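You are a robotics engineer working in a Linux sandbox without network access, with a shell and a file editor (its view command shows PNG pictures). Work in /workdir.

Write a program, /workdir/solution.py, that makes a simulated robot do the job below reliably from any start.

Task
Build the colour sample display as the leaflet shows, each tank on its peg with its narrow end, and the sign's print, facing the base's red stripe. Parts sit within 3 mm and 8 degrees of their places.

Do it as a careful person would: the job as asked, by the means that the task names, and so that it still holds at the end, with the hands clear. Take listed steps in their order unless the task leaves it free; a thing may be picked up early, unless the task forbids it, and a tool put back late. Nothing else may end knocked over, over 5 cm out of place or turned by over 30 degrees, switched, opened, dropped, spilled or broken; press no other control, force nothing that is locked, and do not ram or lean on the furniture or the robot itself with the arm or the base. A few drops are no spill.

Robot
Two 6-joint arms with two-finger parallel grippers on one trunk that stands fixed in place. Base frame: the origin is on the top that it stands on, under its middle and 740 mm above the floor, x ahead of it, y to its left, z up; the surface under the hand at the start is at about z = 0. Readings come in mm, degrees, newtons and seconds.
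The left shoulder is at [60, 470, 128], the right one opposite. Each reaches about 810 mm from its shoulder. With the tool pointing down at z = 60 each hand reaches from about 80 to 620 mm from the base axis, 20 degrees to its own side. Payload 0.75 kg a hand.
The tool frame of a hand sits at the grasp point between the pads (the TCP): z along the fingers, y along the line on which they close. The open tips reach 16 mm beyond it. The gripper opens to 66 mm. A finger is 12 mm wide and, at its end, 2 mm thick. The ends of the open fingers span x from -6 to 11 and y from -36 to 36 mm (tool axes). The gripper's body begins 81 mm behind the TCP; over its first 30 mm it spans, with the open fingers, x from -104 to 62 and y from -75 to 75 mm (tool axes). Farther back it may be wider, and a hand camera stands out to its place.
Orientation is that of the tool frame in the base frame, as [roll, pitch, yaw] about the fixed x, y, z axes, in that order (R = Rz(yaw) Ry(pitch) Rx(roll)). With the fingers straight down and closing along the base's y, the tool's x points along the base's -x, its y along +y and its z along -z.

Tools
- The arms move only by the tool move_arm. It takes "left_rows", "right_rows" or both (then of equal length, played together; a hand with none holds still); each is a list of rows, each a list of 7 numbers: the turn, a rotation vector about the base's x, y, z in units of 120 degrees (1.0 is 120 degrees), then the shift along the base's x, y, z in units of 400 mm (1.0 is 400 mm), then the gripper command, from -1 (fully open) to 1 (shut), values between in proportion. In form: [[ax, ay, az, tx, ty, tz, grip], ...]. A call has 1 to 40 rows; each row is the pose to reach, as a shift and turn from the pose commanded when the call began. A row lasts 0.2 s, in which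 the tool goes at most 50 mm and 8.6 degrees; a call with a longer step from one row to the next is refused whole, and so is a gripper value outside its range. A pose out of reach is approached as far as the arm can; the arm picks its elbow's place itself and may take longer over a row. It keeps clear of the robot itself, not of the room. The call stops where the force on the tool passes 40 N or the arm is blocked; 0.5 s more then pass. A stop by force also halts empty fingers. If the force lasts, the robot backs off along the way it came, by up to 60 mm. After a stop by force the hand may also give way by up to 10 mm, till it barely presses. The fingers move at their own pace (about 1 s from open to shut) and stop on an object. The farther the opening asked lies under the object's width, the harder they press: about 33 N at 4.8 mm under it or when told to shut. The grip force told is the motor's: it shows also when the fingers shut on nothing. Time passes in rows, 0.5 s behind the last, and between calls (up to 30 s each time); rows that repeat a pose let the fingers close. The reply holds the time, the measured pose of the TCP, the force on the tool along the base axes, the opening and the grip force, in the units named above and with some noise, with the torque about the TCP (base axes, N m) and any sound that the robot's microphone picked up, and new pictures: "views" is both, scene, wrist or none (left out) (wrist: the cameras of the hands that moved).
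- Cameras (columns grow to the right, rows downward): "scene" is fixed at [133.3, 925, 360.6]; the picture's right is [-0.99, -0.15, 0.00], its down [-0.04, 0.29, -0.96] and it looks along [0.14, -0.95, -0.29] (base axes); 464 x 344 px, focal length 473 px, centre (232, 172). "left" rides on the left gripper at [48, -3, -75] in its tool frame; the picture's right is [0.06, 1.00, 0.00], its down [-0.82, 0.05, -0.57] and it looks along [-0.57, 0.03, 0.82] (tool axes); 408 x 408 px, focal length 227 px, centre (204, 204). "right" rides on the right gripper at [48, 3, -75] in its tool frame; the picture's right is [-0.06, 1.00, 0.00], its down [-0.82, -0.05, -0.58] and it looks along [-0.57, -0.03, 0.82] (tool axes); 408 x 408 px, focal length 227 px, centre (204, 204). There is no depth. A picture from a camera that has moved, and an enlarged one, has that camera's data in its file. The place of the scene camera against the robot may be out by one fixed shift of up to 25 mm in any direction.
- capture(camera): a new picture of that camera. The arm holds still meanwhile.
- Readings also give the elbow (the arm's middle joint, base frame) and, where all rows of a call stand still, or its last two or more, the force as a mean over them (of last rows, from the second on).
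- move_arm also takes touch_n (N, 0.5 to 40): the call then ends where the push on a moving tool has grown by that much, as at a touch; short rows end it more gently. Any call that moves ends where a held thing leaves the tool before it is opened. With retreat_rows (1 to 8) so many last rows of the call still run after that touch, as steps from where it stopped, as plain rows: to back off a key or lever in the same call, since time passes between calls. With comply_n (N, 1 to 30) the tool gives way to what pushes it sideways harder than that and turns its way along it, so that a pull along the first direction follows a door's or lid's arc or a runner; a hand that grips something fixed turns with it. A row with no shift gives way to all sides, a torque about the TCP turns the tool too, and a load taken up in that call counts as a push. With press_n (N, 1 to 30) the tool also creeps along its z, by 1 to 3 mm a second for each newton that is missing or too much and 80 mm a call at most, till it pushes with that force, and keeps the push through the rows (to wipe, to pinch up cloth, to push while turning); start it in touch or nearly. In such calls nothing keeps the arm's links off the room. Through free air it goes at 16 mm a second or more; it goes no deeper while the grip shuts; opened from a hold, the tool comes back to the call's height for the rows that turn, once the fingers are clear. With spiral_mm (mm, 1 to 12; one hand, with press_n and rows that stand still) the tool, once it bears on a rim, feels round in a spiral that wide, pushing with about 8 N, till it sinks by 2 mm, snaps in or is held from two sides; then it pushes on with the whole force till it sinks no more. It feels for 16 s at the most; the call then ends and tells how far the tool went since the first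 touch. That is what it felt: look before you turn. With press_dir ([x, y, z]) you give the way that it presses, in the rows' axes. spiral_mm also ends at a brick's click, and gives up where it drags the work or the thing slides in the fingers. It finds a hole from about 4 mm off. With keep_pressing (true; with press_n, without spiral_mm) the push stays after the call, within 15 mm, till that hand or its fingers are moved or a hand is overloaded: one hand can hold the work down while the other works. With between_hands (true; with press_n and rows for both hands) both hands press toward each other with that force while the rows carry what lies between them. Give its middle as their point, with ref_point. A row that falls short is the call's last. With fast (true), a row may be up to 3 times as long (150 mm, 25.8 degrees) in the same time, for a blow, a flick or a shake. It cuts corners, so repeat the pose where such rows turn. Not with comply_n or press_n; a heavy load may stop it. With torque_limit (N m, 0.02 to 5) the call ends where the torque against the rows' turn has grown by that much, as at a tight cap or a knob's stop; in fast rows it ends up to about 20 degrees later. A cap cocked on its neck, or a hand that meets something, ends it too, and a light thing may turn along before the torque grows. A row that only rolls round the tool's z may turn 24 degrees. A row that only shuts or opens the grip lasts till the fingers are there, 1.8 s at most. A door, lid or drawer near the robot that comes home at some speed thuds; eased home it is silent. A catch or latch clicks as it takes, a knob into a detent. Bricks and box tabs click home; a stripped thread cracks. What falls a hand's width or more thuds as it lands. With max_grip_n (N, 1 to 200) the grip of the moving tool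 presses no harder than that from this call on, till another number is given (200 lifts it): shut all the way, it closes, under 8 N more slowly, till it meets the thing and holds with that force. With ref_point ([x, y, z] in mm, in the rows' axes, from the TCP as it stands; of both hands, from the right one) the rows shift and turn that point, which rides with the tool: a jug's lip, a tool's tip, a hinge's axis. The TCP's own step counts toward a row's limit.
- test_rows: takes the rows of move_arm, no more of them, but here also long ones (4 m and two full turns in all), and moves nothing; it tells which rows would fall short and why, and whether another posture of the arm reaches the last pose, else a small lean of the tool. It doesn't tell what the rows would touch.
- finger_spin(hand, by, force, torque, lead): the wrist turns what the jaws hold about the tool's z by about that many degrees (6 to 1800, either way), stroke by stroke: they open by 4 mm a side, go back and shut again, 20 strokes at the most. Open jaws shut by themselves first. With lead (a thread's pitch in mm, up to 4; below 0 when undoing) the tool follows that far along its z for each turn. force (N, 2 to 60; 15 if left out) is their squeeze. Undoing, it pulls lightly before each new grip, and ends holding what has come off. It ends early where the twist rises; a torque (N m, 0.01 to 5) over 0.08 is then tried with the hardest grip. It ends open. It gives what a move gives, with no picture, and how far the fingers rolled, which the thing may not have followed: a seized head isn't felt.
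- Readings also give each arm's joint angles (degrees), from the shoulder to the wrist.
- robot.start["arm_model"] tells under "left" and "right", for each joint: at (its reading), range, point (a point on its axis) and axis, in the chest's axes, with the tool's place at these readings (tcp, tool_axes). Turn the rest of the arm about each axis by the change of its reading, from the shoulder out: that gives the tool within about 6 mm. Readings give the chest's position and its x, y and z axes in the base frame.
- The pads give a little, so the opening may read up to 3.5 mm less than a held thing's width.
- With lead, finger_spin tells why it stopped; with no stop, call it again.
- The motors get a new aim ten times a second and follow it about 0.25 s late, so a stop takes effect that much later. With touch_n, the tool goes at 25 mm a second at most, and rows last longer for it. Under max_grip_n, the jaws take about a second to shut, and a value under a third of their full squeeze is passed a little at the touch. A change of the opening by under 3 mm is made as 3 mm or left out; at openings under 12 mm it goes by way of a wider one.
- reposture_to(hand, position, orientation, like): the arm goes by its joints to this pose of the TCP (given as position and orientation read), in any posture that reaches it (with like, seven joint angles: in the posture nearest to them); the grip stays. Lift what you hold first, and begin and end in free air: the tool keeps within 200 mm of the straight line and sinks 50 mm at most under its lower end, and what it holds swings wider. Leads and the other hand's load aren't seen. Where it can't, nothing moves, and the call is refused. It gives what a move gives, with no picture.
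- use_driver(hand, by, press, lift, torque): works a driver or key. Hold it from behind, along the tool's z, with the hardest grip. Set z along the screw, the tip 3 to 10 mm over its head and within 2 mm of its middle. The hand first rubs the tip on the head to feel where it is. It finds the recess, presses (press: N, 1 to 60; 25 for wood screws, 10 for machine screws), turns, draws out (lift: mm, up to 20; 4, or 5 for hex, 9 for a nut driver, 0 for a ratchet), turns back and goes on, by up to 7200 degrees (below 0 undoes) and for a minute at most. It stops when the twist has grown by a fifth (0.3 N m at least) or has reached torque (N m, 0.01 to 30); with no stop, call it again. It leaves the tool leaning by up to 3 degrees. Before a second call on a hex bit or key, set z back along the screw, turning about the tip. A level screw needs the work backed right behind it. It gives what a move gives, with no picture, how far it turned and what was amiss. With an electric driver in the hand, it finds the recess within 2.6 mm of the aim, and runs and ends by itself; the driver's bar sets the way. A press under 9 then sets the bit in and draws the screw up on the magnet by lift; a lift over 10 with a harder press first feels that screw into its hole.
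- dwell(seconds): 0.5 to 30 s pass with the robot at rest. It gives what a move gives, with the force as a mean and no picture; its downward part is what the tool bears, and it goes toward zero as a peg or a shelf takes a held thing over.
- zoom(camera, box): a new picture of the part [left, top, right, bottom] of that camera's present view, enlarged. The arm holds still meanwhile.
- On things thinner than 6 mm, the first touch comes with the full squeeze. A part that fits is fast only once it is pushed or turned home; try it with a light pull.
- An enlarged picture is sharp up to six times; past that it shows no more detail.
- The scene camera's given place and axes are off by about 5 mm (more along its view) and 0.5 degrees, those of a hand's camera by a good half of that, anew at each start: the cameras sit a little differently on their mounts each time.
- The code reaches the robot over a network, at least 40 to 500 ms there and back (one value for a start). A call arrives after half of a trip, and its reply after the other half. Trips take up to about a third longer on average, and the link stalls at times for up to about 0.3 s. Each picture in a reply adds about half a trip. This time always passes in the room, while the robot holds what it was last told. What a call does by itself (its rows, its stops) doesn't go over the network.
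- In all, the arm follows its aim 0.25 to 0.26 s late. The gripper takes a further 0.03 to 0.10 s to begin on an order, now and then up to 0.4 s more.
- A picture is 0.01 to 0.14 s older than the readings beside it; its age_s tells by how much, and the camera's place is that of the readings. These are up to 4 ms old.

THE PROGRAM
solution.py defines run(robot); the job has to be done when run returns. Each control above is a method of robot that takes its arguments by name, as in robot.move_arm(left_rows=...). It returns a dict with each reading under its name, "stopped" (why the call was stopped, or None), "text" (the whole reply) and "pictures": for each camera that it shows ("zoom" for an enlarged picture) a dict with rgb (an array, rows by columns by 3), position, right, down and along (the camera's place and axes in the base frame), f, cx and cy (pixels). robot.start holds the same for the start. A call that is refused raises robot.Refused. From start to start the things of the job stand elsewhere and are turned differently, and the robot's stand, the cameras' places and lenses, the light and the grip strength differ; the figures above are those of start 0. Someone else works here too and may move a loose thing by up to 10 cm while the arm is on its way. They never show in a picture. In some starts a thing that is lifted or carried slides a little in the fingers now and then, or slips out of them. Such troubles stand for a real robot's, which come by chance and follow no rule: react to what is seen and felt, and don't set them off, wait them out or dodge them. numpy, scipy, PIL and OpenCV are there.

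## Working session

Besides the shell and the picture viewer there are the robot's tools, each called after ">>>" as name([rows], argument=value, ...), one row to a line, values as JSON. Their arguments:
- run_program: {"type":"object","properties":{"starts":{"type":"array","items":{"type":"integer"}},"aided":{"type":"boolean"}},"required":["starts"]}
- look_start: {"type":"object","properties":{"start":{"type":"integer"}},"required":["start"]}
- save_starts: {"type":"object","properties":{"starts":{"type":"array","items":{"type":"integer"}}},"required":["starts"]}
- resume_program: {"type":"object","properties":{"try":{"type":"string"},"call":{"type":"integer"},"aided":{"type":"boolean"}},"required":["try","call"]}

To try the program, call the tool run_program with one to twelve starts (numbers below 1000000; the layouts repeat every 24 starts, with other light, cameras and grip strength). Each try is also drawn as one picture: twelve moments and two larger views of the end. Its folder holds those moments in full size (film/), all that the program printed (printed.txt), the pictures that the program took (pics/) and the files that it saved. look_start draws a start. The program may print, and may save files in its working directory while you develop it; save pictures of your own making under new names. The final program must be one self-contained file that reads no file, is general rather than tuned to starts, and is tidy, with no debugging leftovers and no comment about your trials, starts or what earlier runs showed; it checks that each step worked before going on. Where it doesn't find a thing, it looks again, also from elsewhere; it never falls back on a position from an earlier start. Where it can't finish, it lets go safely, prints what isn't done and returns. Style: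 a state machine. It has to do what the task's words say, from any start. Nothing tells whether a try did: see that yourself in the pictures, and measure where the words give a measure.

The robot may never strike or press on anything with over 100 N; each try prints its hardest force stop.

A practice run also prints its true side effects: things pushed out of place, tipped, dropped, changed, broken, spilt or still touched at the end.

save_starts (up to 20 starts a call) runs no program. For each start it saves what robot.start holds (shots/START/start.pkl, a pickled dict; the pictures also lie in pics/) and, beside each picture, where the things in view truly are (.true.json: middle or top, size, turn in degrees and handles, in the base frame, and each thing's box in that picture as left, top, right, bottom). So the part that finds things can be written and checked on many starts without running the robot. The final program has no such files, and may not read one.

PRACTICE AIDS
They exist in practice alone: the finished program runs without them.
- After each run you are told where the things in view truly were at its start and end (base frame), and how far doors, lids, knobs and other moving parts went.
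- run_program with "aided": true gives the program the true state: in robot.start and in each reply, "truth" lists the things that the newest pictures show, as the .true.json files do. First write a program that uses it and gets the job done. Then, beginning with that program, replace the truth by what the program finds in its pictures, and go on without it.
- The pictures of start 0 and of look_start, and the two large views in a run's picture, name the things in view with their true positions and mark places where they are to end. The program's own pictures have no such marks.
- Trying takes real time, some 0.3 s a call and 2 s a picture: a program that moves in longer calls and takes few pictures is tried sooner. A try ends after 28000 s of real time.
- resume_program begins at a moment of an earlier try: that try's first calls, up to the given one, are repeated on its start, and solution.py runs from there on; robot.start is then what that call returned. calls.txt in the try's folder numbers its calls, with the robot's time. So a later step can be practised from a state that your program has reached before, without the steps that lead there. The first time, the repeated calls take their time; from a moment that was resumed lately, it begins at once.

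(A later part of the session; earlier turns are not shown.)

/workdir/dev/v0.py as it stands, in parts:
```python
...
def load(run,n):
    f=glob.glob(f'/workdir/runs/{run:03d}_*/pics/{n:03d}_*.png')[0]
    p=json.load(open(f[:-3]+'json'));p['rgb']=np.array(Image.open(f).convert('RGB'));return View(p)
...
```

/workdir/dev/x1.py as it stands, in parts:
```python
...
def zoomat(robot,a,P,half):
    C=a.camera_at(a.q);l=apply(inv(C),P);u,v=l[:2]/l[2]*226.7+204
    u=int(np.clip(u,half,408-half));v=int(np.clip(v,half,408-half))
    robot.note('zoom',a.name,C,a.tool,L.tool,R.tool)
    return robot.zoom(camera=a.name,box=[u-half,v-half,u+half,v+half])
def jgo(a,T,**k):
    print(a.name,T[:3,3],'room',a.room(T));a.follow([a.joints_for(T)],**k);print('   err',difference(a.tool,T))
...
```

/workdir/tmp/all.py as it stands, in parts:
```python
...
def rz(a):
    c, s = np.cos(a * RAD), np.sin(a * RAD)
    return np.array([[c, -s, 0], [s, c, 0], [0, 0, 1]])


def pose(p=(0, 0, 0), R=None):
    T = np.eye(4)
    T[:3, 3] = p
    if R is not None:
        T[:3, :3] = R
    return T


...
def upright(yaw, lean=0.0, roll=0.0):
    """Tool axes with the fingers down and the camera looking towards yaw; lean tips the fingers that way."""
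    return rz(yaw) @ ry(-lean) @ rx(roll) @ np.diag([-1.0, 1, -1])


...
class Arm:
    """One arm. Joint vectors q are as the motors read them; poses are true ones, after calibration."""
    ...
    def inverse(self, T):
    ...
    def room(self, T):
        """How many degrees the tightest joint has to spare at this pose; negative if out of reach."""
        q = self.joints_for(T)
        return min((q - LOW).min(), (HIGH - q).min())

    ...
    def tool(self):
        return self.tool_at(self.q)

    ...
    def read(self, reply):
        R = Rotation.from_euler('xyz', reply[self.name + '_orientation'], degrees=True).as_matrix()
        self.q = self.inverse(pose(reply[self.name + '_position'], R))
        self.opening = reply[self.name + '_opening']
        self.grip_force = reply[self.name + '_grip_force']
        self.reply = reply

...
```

```bash
cd /workdir && ls && ls src dev runs && cat src/a_geom.py src/b_shapes.py
```

```text
dev
pics
runs
shots
solution.py
src
start0
tmp
dev:
build.py
g2.py
g_base.py
g_shelf.py
k0.py
lib.py
log.py
rec.py
t1.py
t2.py
t3.py
t4.py
t5.py
t6.py
t7.py
v0.py
x1.py

runs:
002_start1
004_start0
005_start0
006_start0
006_start24
007_start0

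src:
a_geom.py
b_shapes.py
c_fit.py
d_arm.py
import cv2
import numpy as np
from scipy.optimize import least_squares
from scipy.spatial import ConvexHull
from scipy.spatial.transform import Rotation

# ----------------------------------------------------------------------------------------------
# Rigid motions. A pose is a 4x4 matrix, lengths are in mm, angles in degrees.
# ----------------------------------------------------------------------------------------------
X, Y, Z = np.eye(3)
RAD = np.pi / 180


def rx(a):
    c, s = np.cos(a * RAD), np.sin(a * RAD)
    return np.array([[1, 0, 0], [0, c, -s], [0, s, c]])


def ry(a):
    c, s = np.cos(a * RAD), np.sin(a * RAD)
    return np.array([[c, 0, s], [0, 1, 0], [-s, 0, c]])


def rz(a):
    c, s = np.cos(a * RAD), np.sin(a * RAD)
    return np.array([[c, -s, 0], [s, c, 0], [0, 0, 1]])


def pose(p=(0, 0, 0), R=None):
    T = np.eye(4)
    T[:3, 3] = p
    if R is not None:
        T[:3, :3] = R
    return T


def inv(T):
    return pose(-T[:3, :3].T @ T[:3, 3], T[:3, :3].T)


def apply(T, points):
    return np.asarray(points, float) @ T[:3, :3].T + T[:3, 3]


def rotvec(R):
    return Rotation.from_matrix(R).as_rotvec(degrees=True)


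def nudge(T, x):
    """T turned by x[:3] about its own origin and shifted by x[3:], both in the outer axes."""
    return pose(T[:3, 3] + x[3:], Rotation.from_rotvec(x[:3], degrees=True).as_matrix() @ T[:3, :3])


def difference(A, B):
    """The x for which nudge(B, x) is A."""
    return np.concatenate([rotvec(A[:3, :3] @ B[:3, :3].T), A[:3, 3] - B[:3, 3]])


def shifted(T, d):
    return pose(T[:3, 3] + d, T[:3, :3])


def norm(v):
    return float(np.linalg.norm(v))


def unit(v):
    return v / (np.linalg.norm(v, axis=-1, keepdims=True) + 1e-12)


def wrap(a):
    return (a + 180) % 360 - 180


def yaw_of(T):
    return np.degrees(np.arctan2(T[1, 0] - T[0, 1], T[0, 0] + T[1, 1]))


def tilt_of(T):
    return np.degrees(np.arccos(np.clip(T[2, 2], -1, 1)))


def play(T, turn, shift, frame=None):
    """Spread of the pose T: rows of turns and shifts about the axes and origin of frame."""
    frame = T if frame is None else frame
    axes = frame[:3, :3].T
    turns = axes * np.broadcast_to(turn, 3)[:, None]
    shifts = axes * np.broadcast_to(shift, 3)[:, None]
    return np.block([[turns, np.cross(turns * RAD, T[:3, 3] - frame[:3, 3])], [np.zeros((3, 3)), shifts]])


# ----------------------------------------------------------------------------------------------
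# The shapes of the parts
# ----------------------------------------------------------------------------------------------
def ring(corners):
    corners = np.asarray(corners, float)
    return list(zip(corners, np.roll(corners, -1, 0)))


def rectangle(x, y, z, half_x, half_y):
    return np.array([(x + i * half_x, y + j * half_y, z) for i, j in ((-1, -1), (1, -1), (1, 1), (-1, 1))], float)


def rounded(z, half_x, half_y, radius):
    """The straight pieces of a rectangle with rounded corners."""
    return ([((radius - half_x, s * half_y, z), (half_x - radius, s * half_y, z)) for s in (-1, 1)]
            + [((s * half_x, radius - half_y, z), (s * half_x, half_y - radius, z)) for s in (-1, 1)])


def block(xs, ys, zs):
    return np.array([(x, y, z) for x in xs for y in ys for z in zs], float)


class Shape:
    """Straight edges to look for, and convex solids (given by their corners) that hide what lies behind."""

    def __init__(self, edges, solids):
        self.edges, self.solids = np.array(edges, float).reshape(-1, 2, 3), solids
        self.corners = np.vstack(solids)
        faces = [np.unique(ConvexHull(solid).equations.round(4), axis=0) for solid in solids]
        count = max(map(len, faces))
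        self.planes = np.array([face[np.arange(count) % len(face)] for face in faces])
        runs = self.edges[:, 1] - self.edges[:, 0]
        pieces = np.clip(np.linalg.norm(runs, axis=1) * 3, 6, 500).astype(int)
        self.owner = np.repeat(np.arange(len(runs)), pieces)
        self.first = np.cumsum(pieces) - pieces
        share = (np.arange(pieces.sum()) - self.first[self.owner] + 0.5) / pieces[self.owner]
        self.points = self.edges[self.owner, 0] + share[:, None] * runs[self.owner]
        self.steps = (runs / pieces[:, None])[self.owner]

    def edge_points(self, view, T, spacing):
        """Points along the edges, about spacing pixels apart and off the corners, with their tangents."""
        lengths = np.linalg.norm(view.project(apply(T, self.points + self.steps / 2))
                                 - view.project(apply(T, self.points - self.steps / 2)), axis=1)
        lengths = np.minimum(lengths, 50)
        run = np.cumsum(lengths)
        run -= (run - lengths)[self.first][self.owner]
        total = np.add.reduceat(lengths, self.first)[self.owner]
        centred = (run - total / 2) / spacing
        keep = np.floor(centred) > np.floor(centred - lengths / spacing)
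        keep &= abs(run - lengths / 2 - total / 2) < total / 2 - 2.5
        return self.points[keep], unit(self.steps[keep])
```

```bash
cd /workdir && cat src/c_fit.py src/d_arm.py
```

```text
# ----------------------------------------------------------------------------------------------
# Pictures, and fitting a known shape to their edges
# ----------------------------------------------------------------------------------------------
BINS = 8


def sample(image, uv):
    uv = uv.astype(np.float32)
    return cv2.remap(image, uv[..., 0], uv[..., 1], cv2.INTER_CUBIC, borderMode=cv2.BORDER_REPLICATE)


class View:
    """A picture with its camera's pose T; blind marks what the fingers cover."""

    def __init__(self, picture, T, fingers=()):
        self.rgb, self.T, self.f = picture['rgb'], T, picture['f']
        self.centre = np.array([picture['cx'], picture['cy']]) - 0.5
        self.size = np.array(self.rgb.shape[1::-1])
        self.image = cv2.GaussianBlur(16 * np.sqrt(self.rgb.astype(np.float32) + 6), (0, 0), 0.8)
        self.blind = np.zeros(self.rgb.shape[:2], np.uint8)
        for outline in fingers:
            corners = np.round(outline[:, :2] / outline[:, 2:] * self.f + self.centre).astype(np.int32)
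            cv2.fillPoly(self.blind, [cv2.convexHull(corners)], 1)
        self.blind = cv2.dilate(self.blind, np.ones((5, 5), np.uint8))
        gx, gy = (cv2.Sobel(self.image, cv2.CV_32F, *d) / 8 for d in ((1, 0), (0, 1)))
        strongest = (gx ** 2 + gy ** 2).argmax(2)[..., None]
        self.gx, self.gy = (np.take_along_axis(g, strongest, 2)[..., 0] for g in (gx, gy))
        self.noise = max(0.35, float(np.percentile(np.hypot(self.gx, self.gy), 35)))
        self.distances = None

    @property
    def eye(self):
        return self.T[:3, 3]

    def project(self, points):
        local = (np.asarray(points, float) - self.eye) @ self.T[:3, :3]
        return local[..., :2] / np.maximum(local[..., 2:], 1e-2) * self.f + self.centre

    def jacobian(self, points, origin):
        """How the pixels of points move when their body is nudged about origin: (n, 2, 6)."""
        local = (points - self.eye) @ self.T[:3, :3]
        axes, depth = self.T[:3, :3].T, local[:, 2, None, None]
        shift = self.f / depth * (axes[:2] - local[:, :2, None] / depth * axes[2])
        return np.concatenate([np.cross((points - origin)[:, None], shift) * RAD, shift], 2)

    def rays(self, uv):
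        xy = (np.asarray(uv, float) - self.centre) / self.f
        return np.concatenate([xy, np.ones(xy.shape[:-1] + (1,))], -1) @ self.T[:3, :3].T

    def on_plane(self, uv, height):
        rays = self.rays(uv)
        return self.eye + rays * ((height - self.eye[2]) / np.minimum(rays[..., 2:], -1e-3))

    def sees(self, points, margin=4):
        uv = self.project(points)
        inside = ((uv >= margin) & (uv <= self.size - 1 - margin)).all(-1)
        u, v = np.moveaxis(np.where(inside[..., None], uv, 0).round().astype(int), -1, 0)
        return inside & (self.blind[v, u] == 0) & ((points - self.eye) @ self.T[:3, 2] > 10)

    def edge_distances(self):
        """Per direction of its normal, the distance to the nearest edge: (weak/strong, BINS, rows, cols)."""
        if self.distances is None:
            direction = np.arctan2(self.gy, self.gx) / np.pi * BINS
            gx, gy = (self.gx * 64).astype(np.int16), (self.gy * 64).astype(np.int16)
            self.distances = np.empty((2, BINS) + self.blind.shape, np.uint8)
            for level, limit in enumerate((1.0 + 2 * self.noise, 4.5 + 2 * self.noise)):
                edges = (cv2.Canny(gx, gy, 48 * limit, 64 * limit, L2gradient=True) > 0) & (self.blind == 0)
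                for k in range(BINS):
                    mine = edges & (abs((direction - k + BINS / 2) % BINS - BINS / 2) < 0.9)
                    distance = cv2.distanceTransform((~mine).astype(np.uint8), cv2.DIST_L2, 5)
                    self.distances[level, k] = np.minimum(distance * 4, 255)
        return self.distances

    def edges_across(self, uv, normals, reach):
        """Along each normal: where the likeliest edge within reach lies, and how clear it is (0..1)."""
        steps = np.arange(-reach - 1, reach + 1.01, 0.5)
        along = normals[:, None] * steps[:, None] + uv[:, None]
        side = normals[:, None, ::-1] * [-2, 2]
        profile = sum(sample(self.image, along + k * side) for k in (-1, 0, 1)) / 3
        slope = np.linalg.norm(profile[:, 2:] - profile[:, :-2], axis=2)
        middle, steps = slope[:, 1:-1], steps[2:-2]
        peaks = (middle >= slope[:, 2:]) & (middle > slope[:, :-2])
        best = (peaks * np.sqrt(middle) * np.exp(-(steps / (0.75 * reach)) ** 2)).argmax(1)
        rows = np.arange(len(uv))
        a, b, c = (slope[rows, best + k] for k in range(3))
        offset = steps[best] + np.clip(0.25 * (a - c) / (a - 2 * b + c - 1e-9), -0.25, 0.25)
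        floor = 0.8 + 2 * self.noise
        return offset, peaks[rows, best] * np.clip((b - floor) / (1.5 * floor), 0, 1)


def unhidden(points, eye, bodies):
    """Which points can be seen from eye past the solids of the bodies, given as (shape, pose)."""
    clear = np.ones(len(points), bool)
    for shape, T in bodies:
        back = inv(T)
        local, origin = apply(back, points), apply(back, eye)
        near = local @ shape.planes[:, :, :3].reshape(-1, 3).T + shape.planes[:, :, 3].ravel() + 0.1
        near = near.reshape((len(points),) + shape.planes.shape[:2])
        far = shape.planes[:, :, :3] @ origin + shape.planes[:, :, 3] + 0.1
        crossing = near / (near - far + 1e-12)
        enter = np.where(near > far, crossing, 0).max(2, initial=0)
        leave = np.where(near < far, crossing, 1).min(2, initial=1)
        clear &= ~(enter < leave).any(1)
    return clear


def outline(view, shape, T, others, spacing):
    """The shape's edge points that the view should show, in the shape's frame, with their normals there."""
    points, tangents = shape.edge_points(view, T, spacing)
    world = apply(T, points)
    keep = np.flatnonzero(view.sees(world))
    keep = keep[unhidden(world[keep], view.eye, [(shape, T), *others])]
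    along = view.project(world[keep] + 0.01 * tangents[keep] @ T[:3, :3].T) - view.project(world[keep])
    return points[keep], unit(along[:, ::-1] * [-1, 1])


class Fit:
    """A fitted pose T, its covariance, and the share of the expected edge points that were found."""

    def __init__(self, T, covariance, found, expected):
        self.T, self.covariance, self.found, self.expected = T, covariance, found, expected
        self.quality = found / (expected + 4)


def refine(views, shape, T, prior, spread, others=(), reaches=(5, 3, 2, 2), spacing=4):
    """Gauss-Newton on the edges next to the outline, tied loosely to the prior pose."""
    information = np.linalg.inv(spread.T @ spread + 1e-6 * np.eye(6))
    hessian, found, expected = information, 0.0, 0
    for reach in reaches:
        rows, offsets, weights = [np.zeros((0, 6))], [np.zeros(0)], [np.zeros(0)]
        for view in views:
            points, normals = outline(view, shape, T, others, spacing)
            if len(points):
                world = apply(T, points)
                offset, weight = view.edges_across(view.project(world), normals, reach)
                rows.append(np.einsum('ni,nij->nj', normals, view.jacobian(world, T[:3, 3])))
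                offsets.append(offset)
                weights.append(weight)
        J, offset, weight = map(np.concatenate, (rows, offsets, weights))
        away, step = difference(T, prior), np.zeros(6)
        for scale in np.geomspace(reach, reach / 4, 5):
            robust = weight / (1 + ((offset - J @ step) / scale) ** 2) ** 2
            hessian = (J.T * robust) @ J + information
            step = np.linalg.solve(hessian, J.T @ (robust * offset) - information @ away)
        T = nudge(T, step)
        found, expected = float((np.sqrt(weight) * np.exp(-((offset - J @ step) / 1.3) ** 4)).sum()), len(J)
    return Fit(T, np.linalg.inv(hessian), found, expected)


def search(views, shape, T, spread, others, rng):
    """A few well-separated poses within the spread at which the outline meets edges of its direction."""
    probes = []
    for view in views:
        points, normals = outline(view, shape, T, others, 4)
        pick = rng.permutation(len(points))[:300 // len(views)]
        if len(pick):
            world = apply(T, points[pick])
            direction = np.round(np.arctan2(normals[pick, 1], normals[pick, 0]) / np.pi * BINS).astype(int) % BINS
            probes.append((view, view.project(world), view.jacobian(world, T[:3, 3]) @ spread.T, direction))
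    if not probes:
        return [T]
    motion = np.concatenate([probe[2] for probe in probes]).reshape(-1, len(spread))
    metric = motion.T @ motion / len(motion) * 2
    gains, modes = np.linalg.eigh(metric)
    gains = np.sqrt(np.maximum(gains, 1e-9))

    def score(z, blur):
        closeness = np.exp(-0.5 * (np.arange(256) / 4 / blur) ** 2).astype(np.float32)
        total = 0
        for view, uv, J, direction in probes:
            moved = (z @ J.reshape(-1, len(spread)).T).reshape(len(z), -1, 2) + uv + 0.5
            u, v = (np.clip(moved[..., k], 0, view.size[k] - 1).astype(int) for k in range(2))
            total = total + closeness[view.edge_distances()[:, direction, v, u]].sum((0, 2))
        return total / len(motion) - 0.006 * (z ** 2).sum(1)

    def leaders(z, blur, count):
        z, chosen = z[np.argsort(-score(z, blur))], []
        while len(z) and len(chosen) < count:
            chosen.append(z[0])
            gap = z - z[0]
            z = z[((gap @ metric) * gap).sum(1) > (1.2 * blur) ** 2]
        return np.array(chosen)

    blur = np.clip(gains[-1] / 2.5, 1.5, 12)
    z = leaders(np.vstack([np.zeros(len(spread)), 1.2 * rng.standard_normal((1500, len(spread)))]), blur, 12)
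    for blur in np.geomspace(blur, 1.2, 6):
        jitter = rng.standard_normal((len(z), 70, len(spread))) * np.minimum(0.55 * blur / gains, 0.5)
        z = leaders(np.vstack([z, (z[:, None] + jitter @ modes.T).reshape(-1, len(spread))]), blur, 10)
    values = score(z, blur)
    return [nudge(T, x) for x in z[values > values[0] - 0.12][:4] @ spread]


def locate(views, shape, T, spread, others=(), enough=0.8):
    """The best fit of the shape within the spread round T."""
    def merit(fit):
        away = difference(fit.T, T)
        return fit.quality - 0.002 * away @ np.linalg.solve(spread.T @ spread + 1e-4 * np.eye(6), away)

    best = refine(views, shape, T, T, spread, others)
    rng = np.random.default_rng(0)
    for centre, width in ((T, 1.0), (None, 0.5)):
        if best.quality >= enough:
            break
        for start in search(views, shape, best.T if centre is None else centre, spread * width, others, rng):
            best = max(best, refine(views, shape, start, T, spread, others, (4, 2, 2)), key=merit)
    return best


# ----------------------------------------------------------------------------------------------
# The arms: kinematics, calibration, and moving soft joints precisely
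# ----------------------------------------------------------------------------------------------
UPPER_ARM, FOREARM, HAND = np.array([59.55, 0, 300]), 300.0, 199.8
LOW, HIGH = np.array([-170, -70, 21, -110, 12, -171]), np.array([170, 66, 168, 110, 122, 171])
SAG = np.array([0, 0.16, 0.10, 0.6, 0.2, 0.1])
FRICTION = np.array([0.31, 0.76, 0.5, 0.18, 0.16, 0.45])
MAX_OPENING = 66.0
ROW_SHIFT, ROW_TURN, MAX_ROWS = 38.0, 8.0, 40


def upright(yaw, lean=0.0, roll=0.0):
    """Tool axes with the fingers down and the camera looking towards yaw; lean tips the fingers that way."""
    return rz(yaw) @ ry(-lean) @ rx(roll) @ np.diag([-1.0, 1, -1])


def camera_pose(picture):
    u, _, vt = np.linalg.svd(np.array([picture['right'], picture['down'], picture['along']], float).T)
    return pose(picture['position'], u @ vt)


def line(A, B, step=12.0):
    """Poses from A (left out) to B along a straight line."""
    x = difference(B, A)
    count = int(max(norm(x[3:]) / step, norm(x[:3]) / 5)) + 1
    return [nudge(A, x * (k + 1) / count) for k in range(count)]


class Arm:
    """One arm. Joint vectors q are as the motors read them; poses are true ones, after calibration."""

    def __init__(self, robot, name):
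        self.robot, self.name = robot, name
        self.side = 1 if name == 'right' else -1
        self.shoulder = np.array(robot.start['arm_model'][name]['point'][1]) + robot.start['chest position']
        self.errors = np.zeros(16)
        self.read(robot.start)
        self.nominal_mount = inv(self.forward(self.q)) @ camera_pose(robot.start['pictures'][name])
        self.aim = self.q - SAG * self.loads(self.q)
        self.aim_is_known = False
        self.grip = -1.0

    def forward(self, q):
        R = rz(self.side * q[0]) @ ry(q[1])
        p = self.shoulder + R @ UPPER_ARM
        R = R @ ry(q[2])
        p = p + R[:, 2] * FOREARM
        R = R @ rz(self.side * q[3]) @ ry(q[4]) @ rz(self.side * q[5])
        return pose(p + R[:, 2] * HAND, R)

    def inverse(self, T):
        wrist = T[:3, 3] - HAND * T[:3, 2] - self.shoulder
        upper, bend = norm(UPPER_ARM), np.arctan2(UPPER_ARM[0], UPPER_ARM[2])
        elbow = np.arccos(np.clip((wrist @ wrist - upper ** 2 - FOREARM ** 2) / (2 * upper * FOREARM), -1, 1))
        waist = np.arctan2(wrist[1], wrist[0])
        lift = (np.arctan2(np.hypot(*wrist[:2]), wrist[2])
                - np.arctan2(FOREARM * np.sin(elbow), upper + FOREARM * np.cos(elbow)))
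        M = (rz(waist / RAD) @ ry((lift + elbow) / RAD)).T @ T[:3, :3]
        return np.degrees([self.side * waist, lift - bend, elbow + bend, self.side * np.arctan2(M[1, 2], M[0, 2]),
                           np.arccos(np.clip(M[2, 2], -1, 1)), self.side * np.arctan2(M[2, 1], -M[2, 0])])

    def loads(self, q):
        """Roughly the torque of the arm's own weight on each joint, in N m."""
        upper, fore = ry(q[1]), ry(q[1] + q[2])
        rolled = fore @ rz(self.side * q[3])
        hand = rolled @ ry(q[4]) @ rz(self.side * q[5])
        elbow, wrist, grip = upper @ UPPER_ARM, fore[:, 2] * FOREARM, hand @ [-10, 0, 100]
        twist = 0.9 * np.array([-grip[1], grip[0], 0])
        about_elbow = 1.35 * wrist[0] + twist[1]
        return 9.81e-3 * np.array([0, 2.28 * elbow[0] + about_elbow, about_elbow, self.side * twist @ fore[:, 2],
                                   twist @ rolled[:, 1], self.side * twist @ hand[:, 2]])

    def joint_errors(self, q, errors):
        return errors[6:12] + np.r_[0, errors[12:], 0] * (self.loads(q) - [0, 8, 4, 0, 0, 0])

    def tool_at(self, q, errors=None):
        return self.forward(q + self.joint_errors(q, self.errors if errors is None else errors))

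    def camera_at(self, q, errors=None):
        errors = self.errors if errors is None else errors
        return self.tool_at(q, errors) @ nudge(self.nominal_mount, errors[:6])

    def joints_for(self, T):
        q = self.inverse(T)
        return q - self.joint_errors(q, self.errors)

    def room(self, T):
        """How many degrees the tightest joint has to spare at this pose; negative if out of reach."""
        q = self.joints_for(T)
        return min((q - LOW).min(), (HIGH - q).min())

    @property
    def tool(self):
        return self.tool_at(self.q)

    @property
    def mount(self):
        return nudge(self.nominal_mount, self.errors[:6])

    def read(self, reply):
        R = Rotation.from_euler('xyz', reply[self.name + '_orientation'], degrees=True).as_matrix()
        self.q = self.inverse(pose(reply[self.name + '_position'], R))
        self.opening = reply[self.name + '_opening']
        self.grip_force = reply[self.name + '_grip_force']
        self.reply = reply

    def send(self, aims, **options):
        """One call through these joint aims. True if it ran to its end."""
        start, rows = self.forward(self.aim), []
        for aim in aims:
            x = difference(self.forward(aim), start)
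            rows.append([*map(float, x[:3] / 120), *map(float, x[3:] / 400), float(self.grip)])
        reply = self.robot.move_arm(**{self.name + '_rows': rows}, **options)
        self.aim = aims[-1]
        self.read(reply)
        complete = not reply['stopped'] and not any('out of reach' in key for key in reply)
        if not complete:
            self.aim, self.aim_is_known = self.q - SAG * self.loads(self.q), False
        return complete

    def aims_through(self, targets, speed):
        """Row by row aims that make the joints pass the targets in spite of sag and friction."""
        aims, q = [self.aim], self.q
        for target in targets:
            aims.append(target - SAG * self.loads(target) + FRICTION * np.clip((target - q) / 0.12, -1, 1))
            q = target
        aims = np.array(aims)
        fine = np.vstack([np.linspace(a, b, int(abs(b - a).max() / 6) + 1, endpoint=False)
                          for a, b in zip(aims, aims[1:])] + [aims[-1:]])
        poses = [self.forward(aim) for aim in fine]
        steps = np.array([difference(B, A) for A, B in zip(poses, poses[1:])])
        cost = np.maximum(np.linalg.norm(steps[:, :3], axis=1) / ROW_TURN,
                          np.linalg.norm(steps[:, 3:], axis=1) / (ROW_SHIFT * speed))
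        run = np.r_[0, np.cumsum(cost + 1e-6)]
        count = int(run[-1] + 0.8) + 1
        ends = np.cumsum(np.r_[np.ones(count - 1), 0.35] if count > 1 else [1.0])
        return list(np.array([np.interp(ends / ends[-1] * run[-1], run, joint) for joint in fine.T]).T)

    def follow(self, targets, speed=1.0, touching=False, **options):
        """Moves through joint targets. In free air, where the joints came to rest corrects the idea of the aim."""
        before = targets[-2] if len(targets) > 1 else self.q
        aims = self.aims_through(targets, speed)
        for first in range(0, len(aims), MAX_ROWS):
            if not self.send(aims[first:first + MAX_ROWS], **options):
                return False
        if not touching:
            rest = self.q - SAG * self.loads(self.q)
            moved = np.clip((self.q - before) / 0.2, -1, 1) if len(targets) == 1 else np.sign(targets[-1] - before)
            sliding = abs(moved) > 0.99
            expected = np.where(sliding, rest + FRICTION * moved, np.clip(self.aim, rest - FRICTION, rest + FRICTION))
            self.aim = self.aim + np.where(sliding & self.aim_is_known, 0.5, 1.0) * (expected - self.aim)
            self.aim_is_known = True
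        return True

    def go(self, T, **options):
        """Moves the tool along a straight line."""
        return self.follow([self.joints_for(P) for P in line(self.tool, T)], **options)

    def settle(self, T, within=0.6, turn=0.4, tries=6, height=1.0):
        """Goes to T and corrects by the readings till the tool is there."""
        for _ in range(tries):
            error = difference(T, self.tool)
            if norm(error[3:5]) < within and abs(error[5]) < height and norm(error[:3]) < turn:
                return True
            if not self.go(T, speed=0.6):
                break
        return False

    def set_opening(self, opening, **options):
        self.grip = float(np.clip(1 - 2 * opening / MAX_OPENING, -1, 1))
        return self.send([self.aim], **options)
```

```bash
cd /workdir && cat dev/x1.py dev/lib.py dev/log.py dev/rec.py dev/build.py tmp/lay.py tmp/mont.py
```

```text
import time
np.set_printoptions(precision=2,suppress=True,linewidth=200)
def zoomat(robot,a,P,half):
    C=a.camera_at(a.q);l=apply(inv(C),P);u,v=l[:2]/l[2]*226.7+204
    u=int(np.clip(u,half,408-half));v=int(np.clip(v,half,408-half))
    robot.note('zoom',a.name,C,a.tool,L.tool,R.tool)
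    return robot.zoom(camera=a.name,box=[u-half,v-half,u+half,v+half])
def jgo(a,T,**k):
    print(a.name,T[:3,3],'room',a.room(T));a.follow([a.joints_for(T)],**k);print('   err',difference(a.tool,T))
def run(robot):
    global L,R
    robot=Recorder(robot);t=time.time()
    L,R=Arm(robot,'left'),Arm(robot,'right')
    L.errors=np.r_[0.08,-0.05,0.02,-1.69,2.03,2.09,0.7,1.05-.04*8,1.36-.43*4,-2.51,0.05,-1.08,-.04,-.43,-.12,.5]
    R.errors=np.r_[0.24,-0.19,0.05,1.27,-2.2,-0.97,-0.68,0.01-.08,0.41-.32,1.08,0.5,0.13,-.01,-.08,-.07,.02]
    print(L.nominal_mount,R.nominal_mount)
    jgo(L,pose([330,330,230],upright(-20)))
    # base slots
    jgo(R,pose([215,-70,150],upright(100,0)))
    B=pose((227,12,20),rz(-170))
    for P in ([114,7,0],[-114,7,0],[120,-75,0],[-120,-75,0],[125,80,0],[-125,80,0]): zoomat(robot,R,apply(B,P),50)
    jgo(R,pose([300,0,110],upright(10,-15)))
    for P in ([-114,-25,0],[-114,40,0]): zoomat(robot,R,apply(B,P),60)
    # fingers, own view
    jgo(R,pose([330,-420,230],upright(-30,-15)))
    for o in (66,50,35,20,6,0):
        R.set_opening(o);R.send([R.aim]*2,views='wrist');print('opening',o,R.opening,R.grip_force)
        robot.note('fingers',R.opening,R.mount);robot.zoom(camera='right',box=[104,110,304,310])
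    R.set_opening(66)
    # fingers and gripper from the side
    jgo(R,pose([300,-230,170],upright(90,45)))
    for yaw in (-90,0):
        jgo(L,pose([300,60,150],upright(yaw)));L.set_opening(40)
        zoomat(robot,R,apply(L.tool,[0,0,-20]),55);zoomat(robot,R,apply(L.tool,[0,0,-90]),110)
    # panel
    P=pose((339,440,18),rz(-97.6))
    G=P@pose((0,8,62),upright(-90))
    jgo(L,shifted(G,[0,0,100]));L.set_opening(30)
    L.settle(shifted(G,[0,0,55]));zoomat(robot,L,apply(P,[0,-20,50]),100);robot.capture(camera='left')
    print(L.settle(G),difference(L.tool,G));L.set_opening(0,views='wrist');print(L.reply['text'])
    L.go(shifted(G,[0,0,150]),views='wrist')
    jgo(L,pose([300,30,220],upright(0)))
    for P in ([0,0,20],[-40,0,60],[40,0,60],[-50,0,-20],[30,0,20]): zoomat(robot,R,apply(L.tool,P),90 if P[0]==0 else 45)
    jgo(L,pose([300,30,220],upright(-60)))
    zoomat(robot,R,apply(L.tool,[0,0,60]),50)
    jgo(L,shifted(G,[0,0,150]))
    print(L.settle(shifted(G,[0,0,17])));L.go(shifted(G,[0,0,-4]),speed=.2,touching=True);print(difference(L.tool,G));L.set_opening(30)
    L.go(shifted(G,[0,0,120]),views='wrist')
    # tank
    P=pose((284,-338,0),rz(-86));G=P@pose((0,6,22),upright(90))
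    jgo(R,shifted(G,[0,0,100]));R.settle(shifted(G,[0,0,40]));zoomat(robot,R,P[:3,3]+[0,0,13],60)
    print(R.settle(G),difference(R.tool,G));R.set_opening(0,views='wrist');print(R.opening,R.grip_force,difference(R.tool,G));zoomat(robot,R,P[:3,3]+[0,0,13],90)
    R.go(shifted(G,[0,0,100]));zoomat(robot,R,R.tool[:3,3],90)
    jgo(L,pose([300,200,200],upright(-90,45)))
    jgo(R,pose([300,-20,230],upright(90,70)))
    zoomat(robot,L,R.tool[:3,3],34);robot.capture(camera='left')
    jgo(R,pose([300,-20,230],upright(90,90)))
    zoomat(robot,L,R.tool[:3,3],34)
    jgo(R,pose([330,-20,230],upright(70,60)))
    zoomat(robot,L,R.tool[:3,3],34)
    jgo(R,shifted(G,[0,0,100]));R.go(G,speed=.5);R.set_opening(60);R.go(shifted(G,[0,0,100]))
    print(time.time()-t)
import sys,glob,os
sys.path[:0]=['/workdir/dev','/workdir/tmp']
exec(compile(''.join(open(f).read() for f in sorted(glob.glob('/workdir/src/*.py'))),'/workdir/tmp/all.py','exec'))
open('/workdir/tmp/all.py','w').write(''.join(open(f).read() for f in sorted(glob.glob('/workdir/src/*.py'))))
import log,time,pickle,json
from mont import mont
np.set_printoptions(precision=2,suppress=True,linewidth=200)
def camT(p):
    u,_,v=np.linalg.svd(np.array([p['right'],p['down'],p['along']],float).T);return pose(p['position'],u@v)
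def draw(view,bodies,k=1,others=(),sp=4):
    im=cv2.resize(view.rgb,None,fx=k,fy=k,interpolation=cv2.INTER_CUBIC)
    for i,(sh,T) in enumerate(bodies):
        P,n=outline(view,sh,T,[b for j,b in enumerate(bodies) if j!=i]+list(others),sp)
        if not len(P): continue
        uv=view.project(apply(T,P));o,w=view.edges_across(uv,n,2)
        for u,oo,ww in zip(uv,o,w):
            x,y=np.round((u+.5)*k-.5).astype(int);im[y:y+1+(k>1),x:x+1+(k>1)]=(0,255,0) if ww>.3 and abs(oo)<1.2 else (255,0,255)
    return im
import pickle,glob,zlib,os,json,numpy as np
from PIL import Image
def rundir(run):
    a,_,b=str(run).partition('_');return glob.glob(f'/workdir/runs/{int(a):03d}_start{b or "*"}')[0]
class Pic(dict):
    def __missing__(s,k):
        if k=='rgb': return np.array(Image.open(s['file']).convert('RGB'))
        raise KeyError(k)
def read(run):
    d=rundir(run);L=[]
    with open(d+'/log.pkl','rb') as f:
        while True:
            try: L.append(pickle.load(f))
            except (EOFError,pickle.UnpicklingError): break
    c=d+'/crc.json'
    if os.path.exists(c): m={int(k):v for k,v in json.load(open(c)).items()}
    else:
        m={zlib.crc32(np.array(Image.open(f).convert('RGB'))[::7,::7].tobytes()):f for f in glob.glob(d+'/pics/*.png')}
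        json.dump(m,open(c,'w'))
    for n,k,r in L:
        for cam,p in r.get('pictures',{}).items(): r['pictures'][cam]=Pic(p,file=m.get(p['crc']))
    return L
class Recorder:
    """development only: logs every call"""
    def __init__(s, robot):
        s._r = robot; s.start = robot.start; s.Refused = robot.Refused
        s._f = open('log.pkl', 'wb'); s._put('start', {}, robot.start)
    def _put(s, name, kw, r):
        import pickle, zlib
        d = dict(r)
        d['pictures'] = {c: {**{k: v for k, v in p.items() if k != 'rgb'}, 'crc': zlib.crc32(p['rgb'][::7, ::7].tobytes())} for c, p in r.get('pictures', {}).items()}
        pickle.dump((name, kw, d), s._f); s._f.flush()
    def note(s, *a):
        import pickle
        pickle.dump(('note', a, {}), s._f); s._f.flush()
    def __getattr__(s, name):
        def call(**kw):
            r = getattr(s._r, name)(**kw); s._put(name, kw, r); return r
        return call
import sys,glob
src=''.join(open(f).read() for f in sorted(glob.glob('/workdir/src/*.py')))
if len(sys.argv)>1:
    src+='\n\n'+open('/workdir/dev/rec.py').read()+'\n\n'+open(sys.argv[1]).read()
open('/workdir/solution.py','w').write(src)
import json,collections
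def things(s):
    out={}
    for c in ['scene','left','right']:
        for t in json.load(open(f'shots/{s}/pics/000_{c}.true.json'))['things']:
            out[(t['name'],tuple(t.get('centre',[0])))]=t
    return list(out.values())
if __name__=='__main__':
  names=collections.Counter()
  for s in range(40):
    for t in things(s): names[(t['name'],tuple(t['size']),tuple(k for k in t if k!='box'))]+=1
  for n in names.items(): print(n)
  for s in range(26):
    T=things(s)
    print('---',s)
    for nm in ['base','panel','sign','rack','pegged','rest','leaflet','tank']:
        print('  ',nm,' '.join(f"({t['centre'][0]:.0f},{t['centre'][1]:.0f},{t['centre'][2]:.0f} y{t['yaw']:.0f}"+(f" t{t['tilt']}" if t['tilt'] else '')+")" for t in T if nm in t['name']))
import sys,numpy as np,cv2,glob
from PIL import Image
def mont(files,out,cols=4,scale=1,rot=False):
    ims=[]
    for f in files:
        im=np.array(Image.open(f).convert('RGB')) if isinstance(f,str) else f
        if rot: im=im[::-1,::-1]
        im=cv2.resize(np.ascontiguousarray(im),None,fx=scale,fy=scale,interpolation=cv2.INTER_CUBIC if scale>=1 else cv2.INTER_AREA)
        if isinstance(f,str): cv2.putText(im,f.split('/')[-1][:-4],(4,14),0,0.45,(255,255,0),1)
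        ims.append(im)
    h=max(i.shape[0] for i in ims);w=max(i.shape[1] for i in ims)
    while len(ims)%cols: ims.append(np.zeros((h,w,3),np.uint8))
    ims=[np.pad(i,((0,h-i.shape[0]),(0,w-i.shape[1]),(0,0))) for i in ims]
    Image.fromarray(np.vstack([np.hstack(ims[r:r+cols]) for r in range(0,len(ims),cols)])).save(out)
if __name__=='__main__':
    run,sel=sys.argv[1],sys.argv[2]
    cols=int(sys.argv[3]) if len(sys.argv)>3 else 4
    sc=float(sys.argv[4]) if len(sys.argv)>4 else 1
    sys.path.insert(0,'/workdir/dev');from log import rundir;d=rundir(run)
    files=[]
    for s in sel.split(','):
        a,b=(s.split('-')+[s])[:2]
        for n in range(int(a),int(b)+1): files+=sorted(glob.glob(f'{d}/pics/{n:03d}_*.png'))
    mont(files,'/workdir/tmp/m.png',cols,sc,len(sys.argv)>5)
```

```bash
cd /workdir && python3 - <<'E'
s=open('dev/x1.py').read()
s=s.replace("G=P@pose((0,8,62),upright(-90))","G=P@pose((0,8,62),upright(90))")
s=s.replace("""    jgo(R,pose([300,-20,230],upright(90,90)))
    zoomat(robot,L,R.tool[:3,3],34)
    jgo(R,pose([330,-20,230],upright(70,60)))
    zoomat(robot,L,R.tool[:3,3],34)
""","""    jgo(L,pose([380,180,120],upright(-100,45)))
    zoomat(robot,L,R.tool[:3,3],34)
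    jgo(R,pose([330,-20,230],upright(70,50)))
    zoomat(robot,L,R.tool[:3,3],34)
""")
open('dev/x1.py','w').write(s)
E
cat > tmp/chk.py <<'E'
exec(open('/workdir/dev/lib.py').read())
class Rb: start=pickle.load(open('/workdir/shots/0/start.pkl','rb'))
L,R=Arm(Rb,'left'),Arm(Rb,'right')
for a,T in [(L,pose([330,330,230],upright(-20))),(R,pose([215,-70,150],upright(100,0))),(R,pose([300,0,110],upright(10,-15))),(R,pose([330,-420,230],upright(-30,-15))),(R,pose([300,-230,170],upright(90,45))),(L,pose([300,60,150],upright(-90))),(L,pose([300,60,150],upright(0))),(L,pose((339,440,18),rz(-97.6))@pose((0,8,62),upright(90))),(L,pose([300,30,220],upright(0))),(L,pose([300,30,220],upright(-60))),(L,pose([300,200,200],upright(-90,45))),(R,pose([300,-20,230],upright(90,70))),(L,pose([380,180,120],upright(-100,45))),(R,pose([330,-20,230],upright(70,50))),(R,pose((284,-338,0),rz(-86))@pose((0,6,22),upright(90)))]:
    print(a.name,T[:3,3],a.inverse(T),round(a.room(T)))
E
python3 tmp/chk.py; python3 dev/build.py dev/x1.py
```

```text
left [330. 330. 230.] [ 27.4  -10.47 101.22  -0.    89.25   7.4 ] 33
right [215. -70. 150.] [ 68.84  14.71  85.49   0.    79.8  -31.16] 42
right [300.   0. 110.] [ 58.74  47.29  39.77  11.5  102.71  50.32] 19
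right [ 330. -420.  230.] [  4.41  -8.27 100.24   8.55 100.37  35.04] 22
right [ 300. -230.  170.] [ 22.39 -13.96 127.98  50.64  57.73 -92.84] 40
left [300.  60. 150.] [ 59.66  23.96  71.4   -0.    84.63 -30.34] 37
left [300.  60. 150.] [59.66 23.96 71.4  -0.   84.63 59.66] 37
left [346.93 438.94  80.  ] [  6.16  -5.57 126.12  -0.    59.45  -1.44] 42
left [300.  30. 220.] [ 61.39  31.88  44.9   -0.   103.22  61.39] 19
left [300.  30. 220.] [ 61.39  31.88  44.9   -0.   103.22   1.39] 19
left [300. 200. 200.] [ 28.2  -13.72 121.61  47.54  57.64 -83.16] 46
right [300. -20. 230.] [  47.56    4.4   110.04   87.79   39.39 -104.51] 22
left [380. 180. 120.] [  23.64   11.05  108.87   52.37   60.18 -103.88] 48
right [330. -20. 230.] [ 54.61   4.44  97.88  23.36  30.83 -30.38] 19
right [ 289.99 -337.58   22.  ] [ 29.96  -1.98 135.87   0.    46.11  25.96] 32
```

View /workdir/start0/pics/000_scene.png

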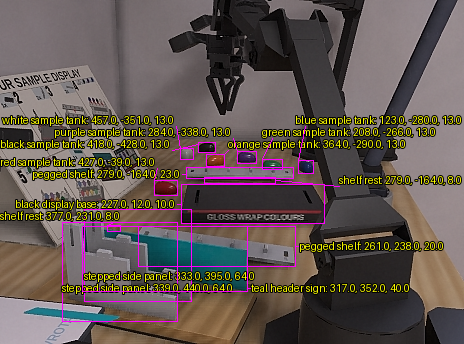

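>>> run_program(starts=[0])

```text
start 0: the program ran to its end; ended at 128 s after 101 calls; force stops 0; side effects: none; picture: runs/008_start0/film.png
truly, at the start (base frame, mm): black display base middle [227.0, 12.0, 10.0], turned -170.0 degrees; stepped side panel middle [333.0, 395.0, 64.0], turned -98.0 degrees; stepped side panel middle [339.0, 440.0, 64.0], turned -98.0 degrees; pegged shelf middle [261.0, 238.0, 20.0], turned 4.0 degrees; pegged shelf middle [279.0, -164.0, 23.0], turned 9.0 degrees; red sample tank middle [427.0, -39.0, 13.0], turned -91.0 degrees; orange sample tank middle [364.0, -290.0, 13.0], turned 129.0 degrees; yellow sample tank middle [571.0, -222.0, 13.0], turned -38.0 degrees; green sample tank middle [208.0, -266.0, 13.0], turned -85.0 degrees; blue sample tank middle [123.0, -280.0, 13.0], turned 34.0 degrees; purple sample tank middle [284.0, -338.0, 13.0], turned -86.0 degrees; black sample tank middle [418.0, -428.0, 13.0], turned 107.0 degrees; white sample tank middle [457.0, -351.0, 13.0], turned -11.0 degrees; teal header sign middle [317.0, 352.0, 40.0], turned -8.0 degrees; shelf rest middle [279.0, -164.0, 8.0], turned 9.0 degrees; shelf rest middle [377.0, 231.0, 8.0], turned -19.0 degrees
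truly, at the end (base frame, mm): black display base middle [227.0, 12.0, 10.0], turned -170.0 degrees; stepped side panel middle [333.0, 395.0, 64.0], turned -98.0 degrees; stepped side panel middle [340.0, 439.0, 64.0], turned -98.0 degrees; pegged shelf middle [261.0, 238.0, 20.0], turned 4.0 degrees; pegged shelf middle [279.0, -164.0, 23.0], turned 9.0 degrees; red sample tank middle [427.0, -39.0, 13.0], turned -91.0 degrees; orange sample tank middle [364.0, -290.0, 13.0], turned 129.0 degrees; yellow sample tank middle [571.0, -222.0, 13.0], turned -38.0 degrees; green sample tank middle [208.0, -266.0, 13.0], turned -85.0 degrees; blue sample tank middle [123.0, -280.0, 13.0], turned 34.0 degrees; purple sample tank middle [234.0, -363.0, 13.0], turned -100.0 degrees; black sample tank middle [418.0, -428.0, 13.0], turned 107.0 degrees; white sample tank middle [457.0, -351.0, 13.0], turned -11.0 degrees; teal header sign middle [317.0, 352.0, 40.0], turned -8.0 degrees; shelf rest middle [377.0, 231.0, 8.0], turned -19.0 degrees; shelf rest middle [279.0, -164.0, 8.0], turned 9.0 degrees
oom 18.620339337720274
   err [-0.02 -0.47 -0.24 -0.88  1.43  4.59]
right [ 330. -420.  230.] room 22.123273193626787
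   err [-0.32 -0.3   0.3   0.98 -0.67  1.25]
opening 66 65.9 0.0
opening 50 50.0 0.0
opening 35 35.1 0.1
opening 20 19.9 0.0
opening 6 6.1 0.1
opening 0 0.0 25.5
right [ 300. -230.  170.] room 40.12073864867453
   err [-0.26 -0.03 -0.09 -1.21  0.08 -0.8 ]
left [300.  60. 150.] room 37.45485582763868
   err [ 0.01  0.05 -0.03  2.17 -1.54 -1.1 ]
left [300.  60. 150.] room 37.43905463915718
   err [ 0.1   0.23  0.13 -0.24  1.09  1.41]
left [346.93 438.94 180.  ] room 42.44087512080388
   err [ 0.05 -0.18  0.06 -0.17 -1.31  0.51]
True [ 0.09  0.2   0.05  0.09 -0.25 -0.65]
time: 60.3
left_position: [346.6, 434.9, 81.9]
left_orientation: [-178.1, 0.6, 175.6]
left_wrist_force: [1.2, 1.4, 3.3]
left_mean force: [1.79, 1.22, 3.1]
left_torque: [-0.03, 0.08, -0.08]
left_opening: 5.0
left_grip_force: 33.4
left_joint angles: [5.7, -6.1, 0.0, 126.4, 2.2, 59.2, 0.1]
left_elbow: [87.0, 467.1, 432.8]
right_position: [295.8, -229.2, 167.0]
right_orientation: [-178.5, 43.9, -88.0]
right_wrist_force: [3.2, 0.6, -0.1]
right_mean force: [2.63, 0.7, -0.22]
right_torque: [-0.06, 0.08, 0.0]
right_opening: 65.9
right_grip_force: 0.1
right_joint angles: [23.5, -14.4, 0.0, 128.6, 49.5, 56.7, -93.0]
right_elbow: [44.0, -477.0, 433.0]
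left joints allow a turn about the tool's z of: [170.0, -170.0]
chest position: [0.1, -0.1, 127.9]
chest axes: [[1.0, 0.0, 0.0], [0.0, 1.0, 0.0], [0.0, 0.0, 1.0]]
left [300.  30. 220.] room 18.851155806272757
   err [ 0.13 -0.04  0.41  0.8  -3.38  3.49]
left [300.  30. 220.] room 18.874151898465513
   err [-0.31  0.1  -0.25  0.99  0.49 -2.02]
left [346.93 438.94 230.  ] room 32.80799203951213
   err [ 0.19 -0.08 -0.21  1.58  1.99  0.66]
False
[ 0.25 -0.1  -0.28  0.45  0.71 -2.35]
right [ 289.99 -337.58  122.  ] room 42.57358637962196
   err [-0.08  0.35 -0.22  0.82  0.05 -1.73]
False [ 0.31  0.24  0.04 -0.78  0.8  -0.22]
27.9 33.2 [ 0.42  0.15 -0.16 -0.27  0.9   0.07]
left [300. 200. 200.] room 45.54931306651607
   err [ 0.27 -0.6  -0.02  1.72  0.79 -0.17]
right [300. -20. 230.] room 23.32736461062217
   err [-0.3   0.23 -0.19 -0.34 -0.38 -3.05]
left [380. 180. 120.] room 48.21596132282929
   err [ 0.25  0.37 -0.16 -0.76 -1.28 -3.28]
right [330. -20. 230.] room 18.32110254724315
   err [-0.05  0.23  0.3  -1.03  0.76 -0.16]
right [ 289.99 -337.58  122.  ] room 42.57358637962196
   err [-0.11 -0.46  0.29 -0.5  -2.72  3.62]
254.43685746192932
```

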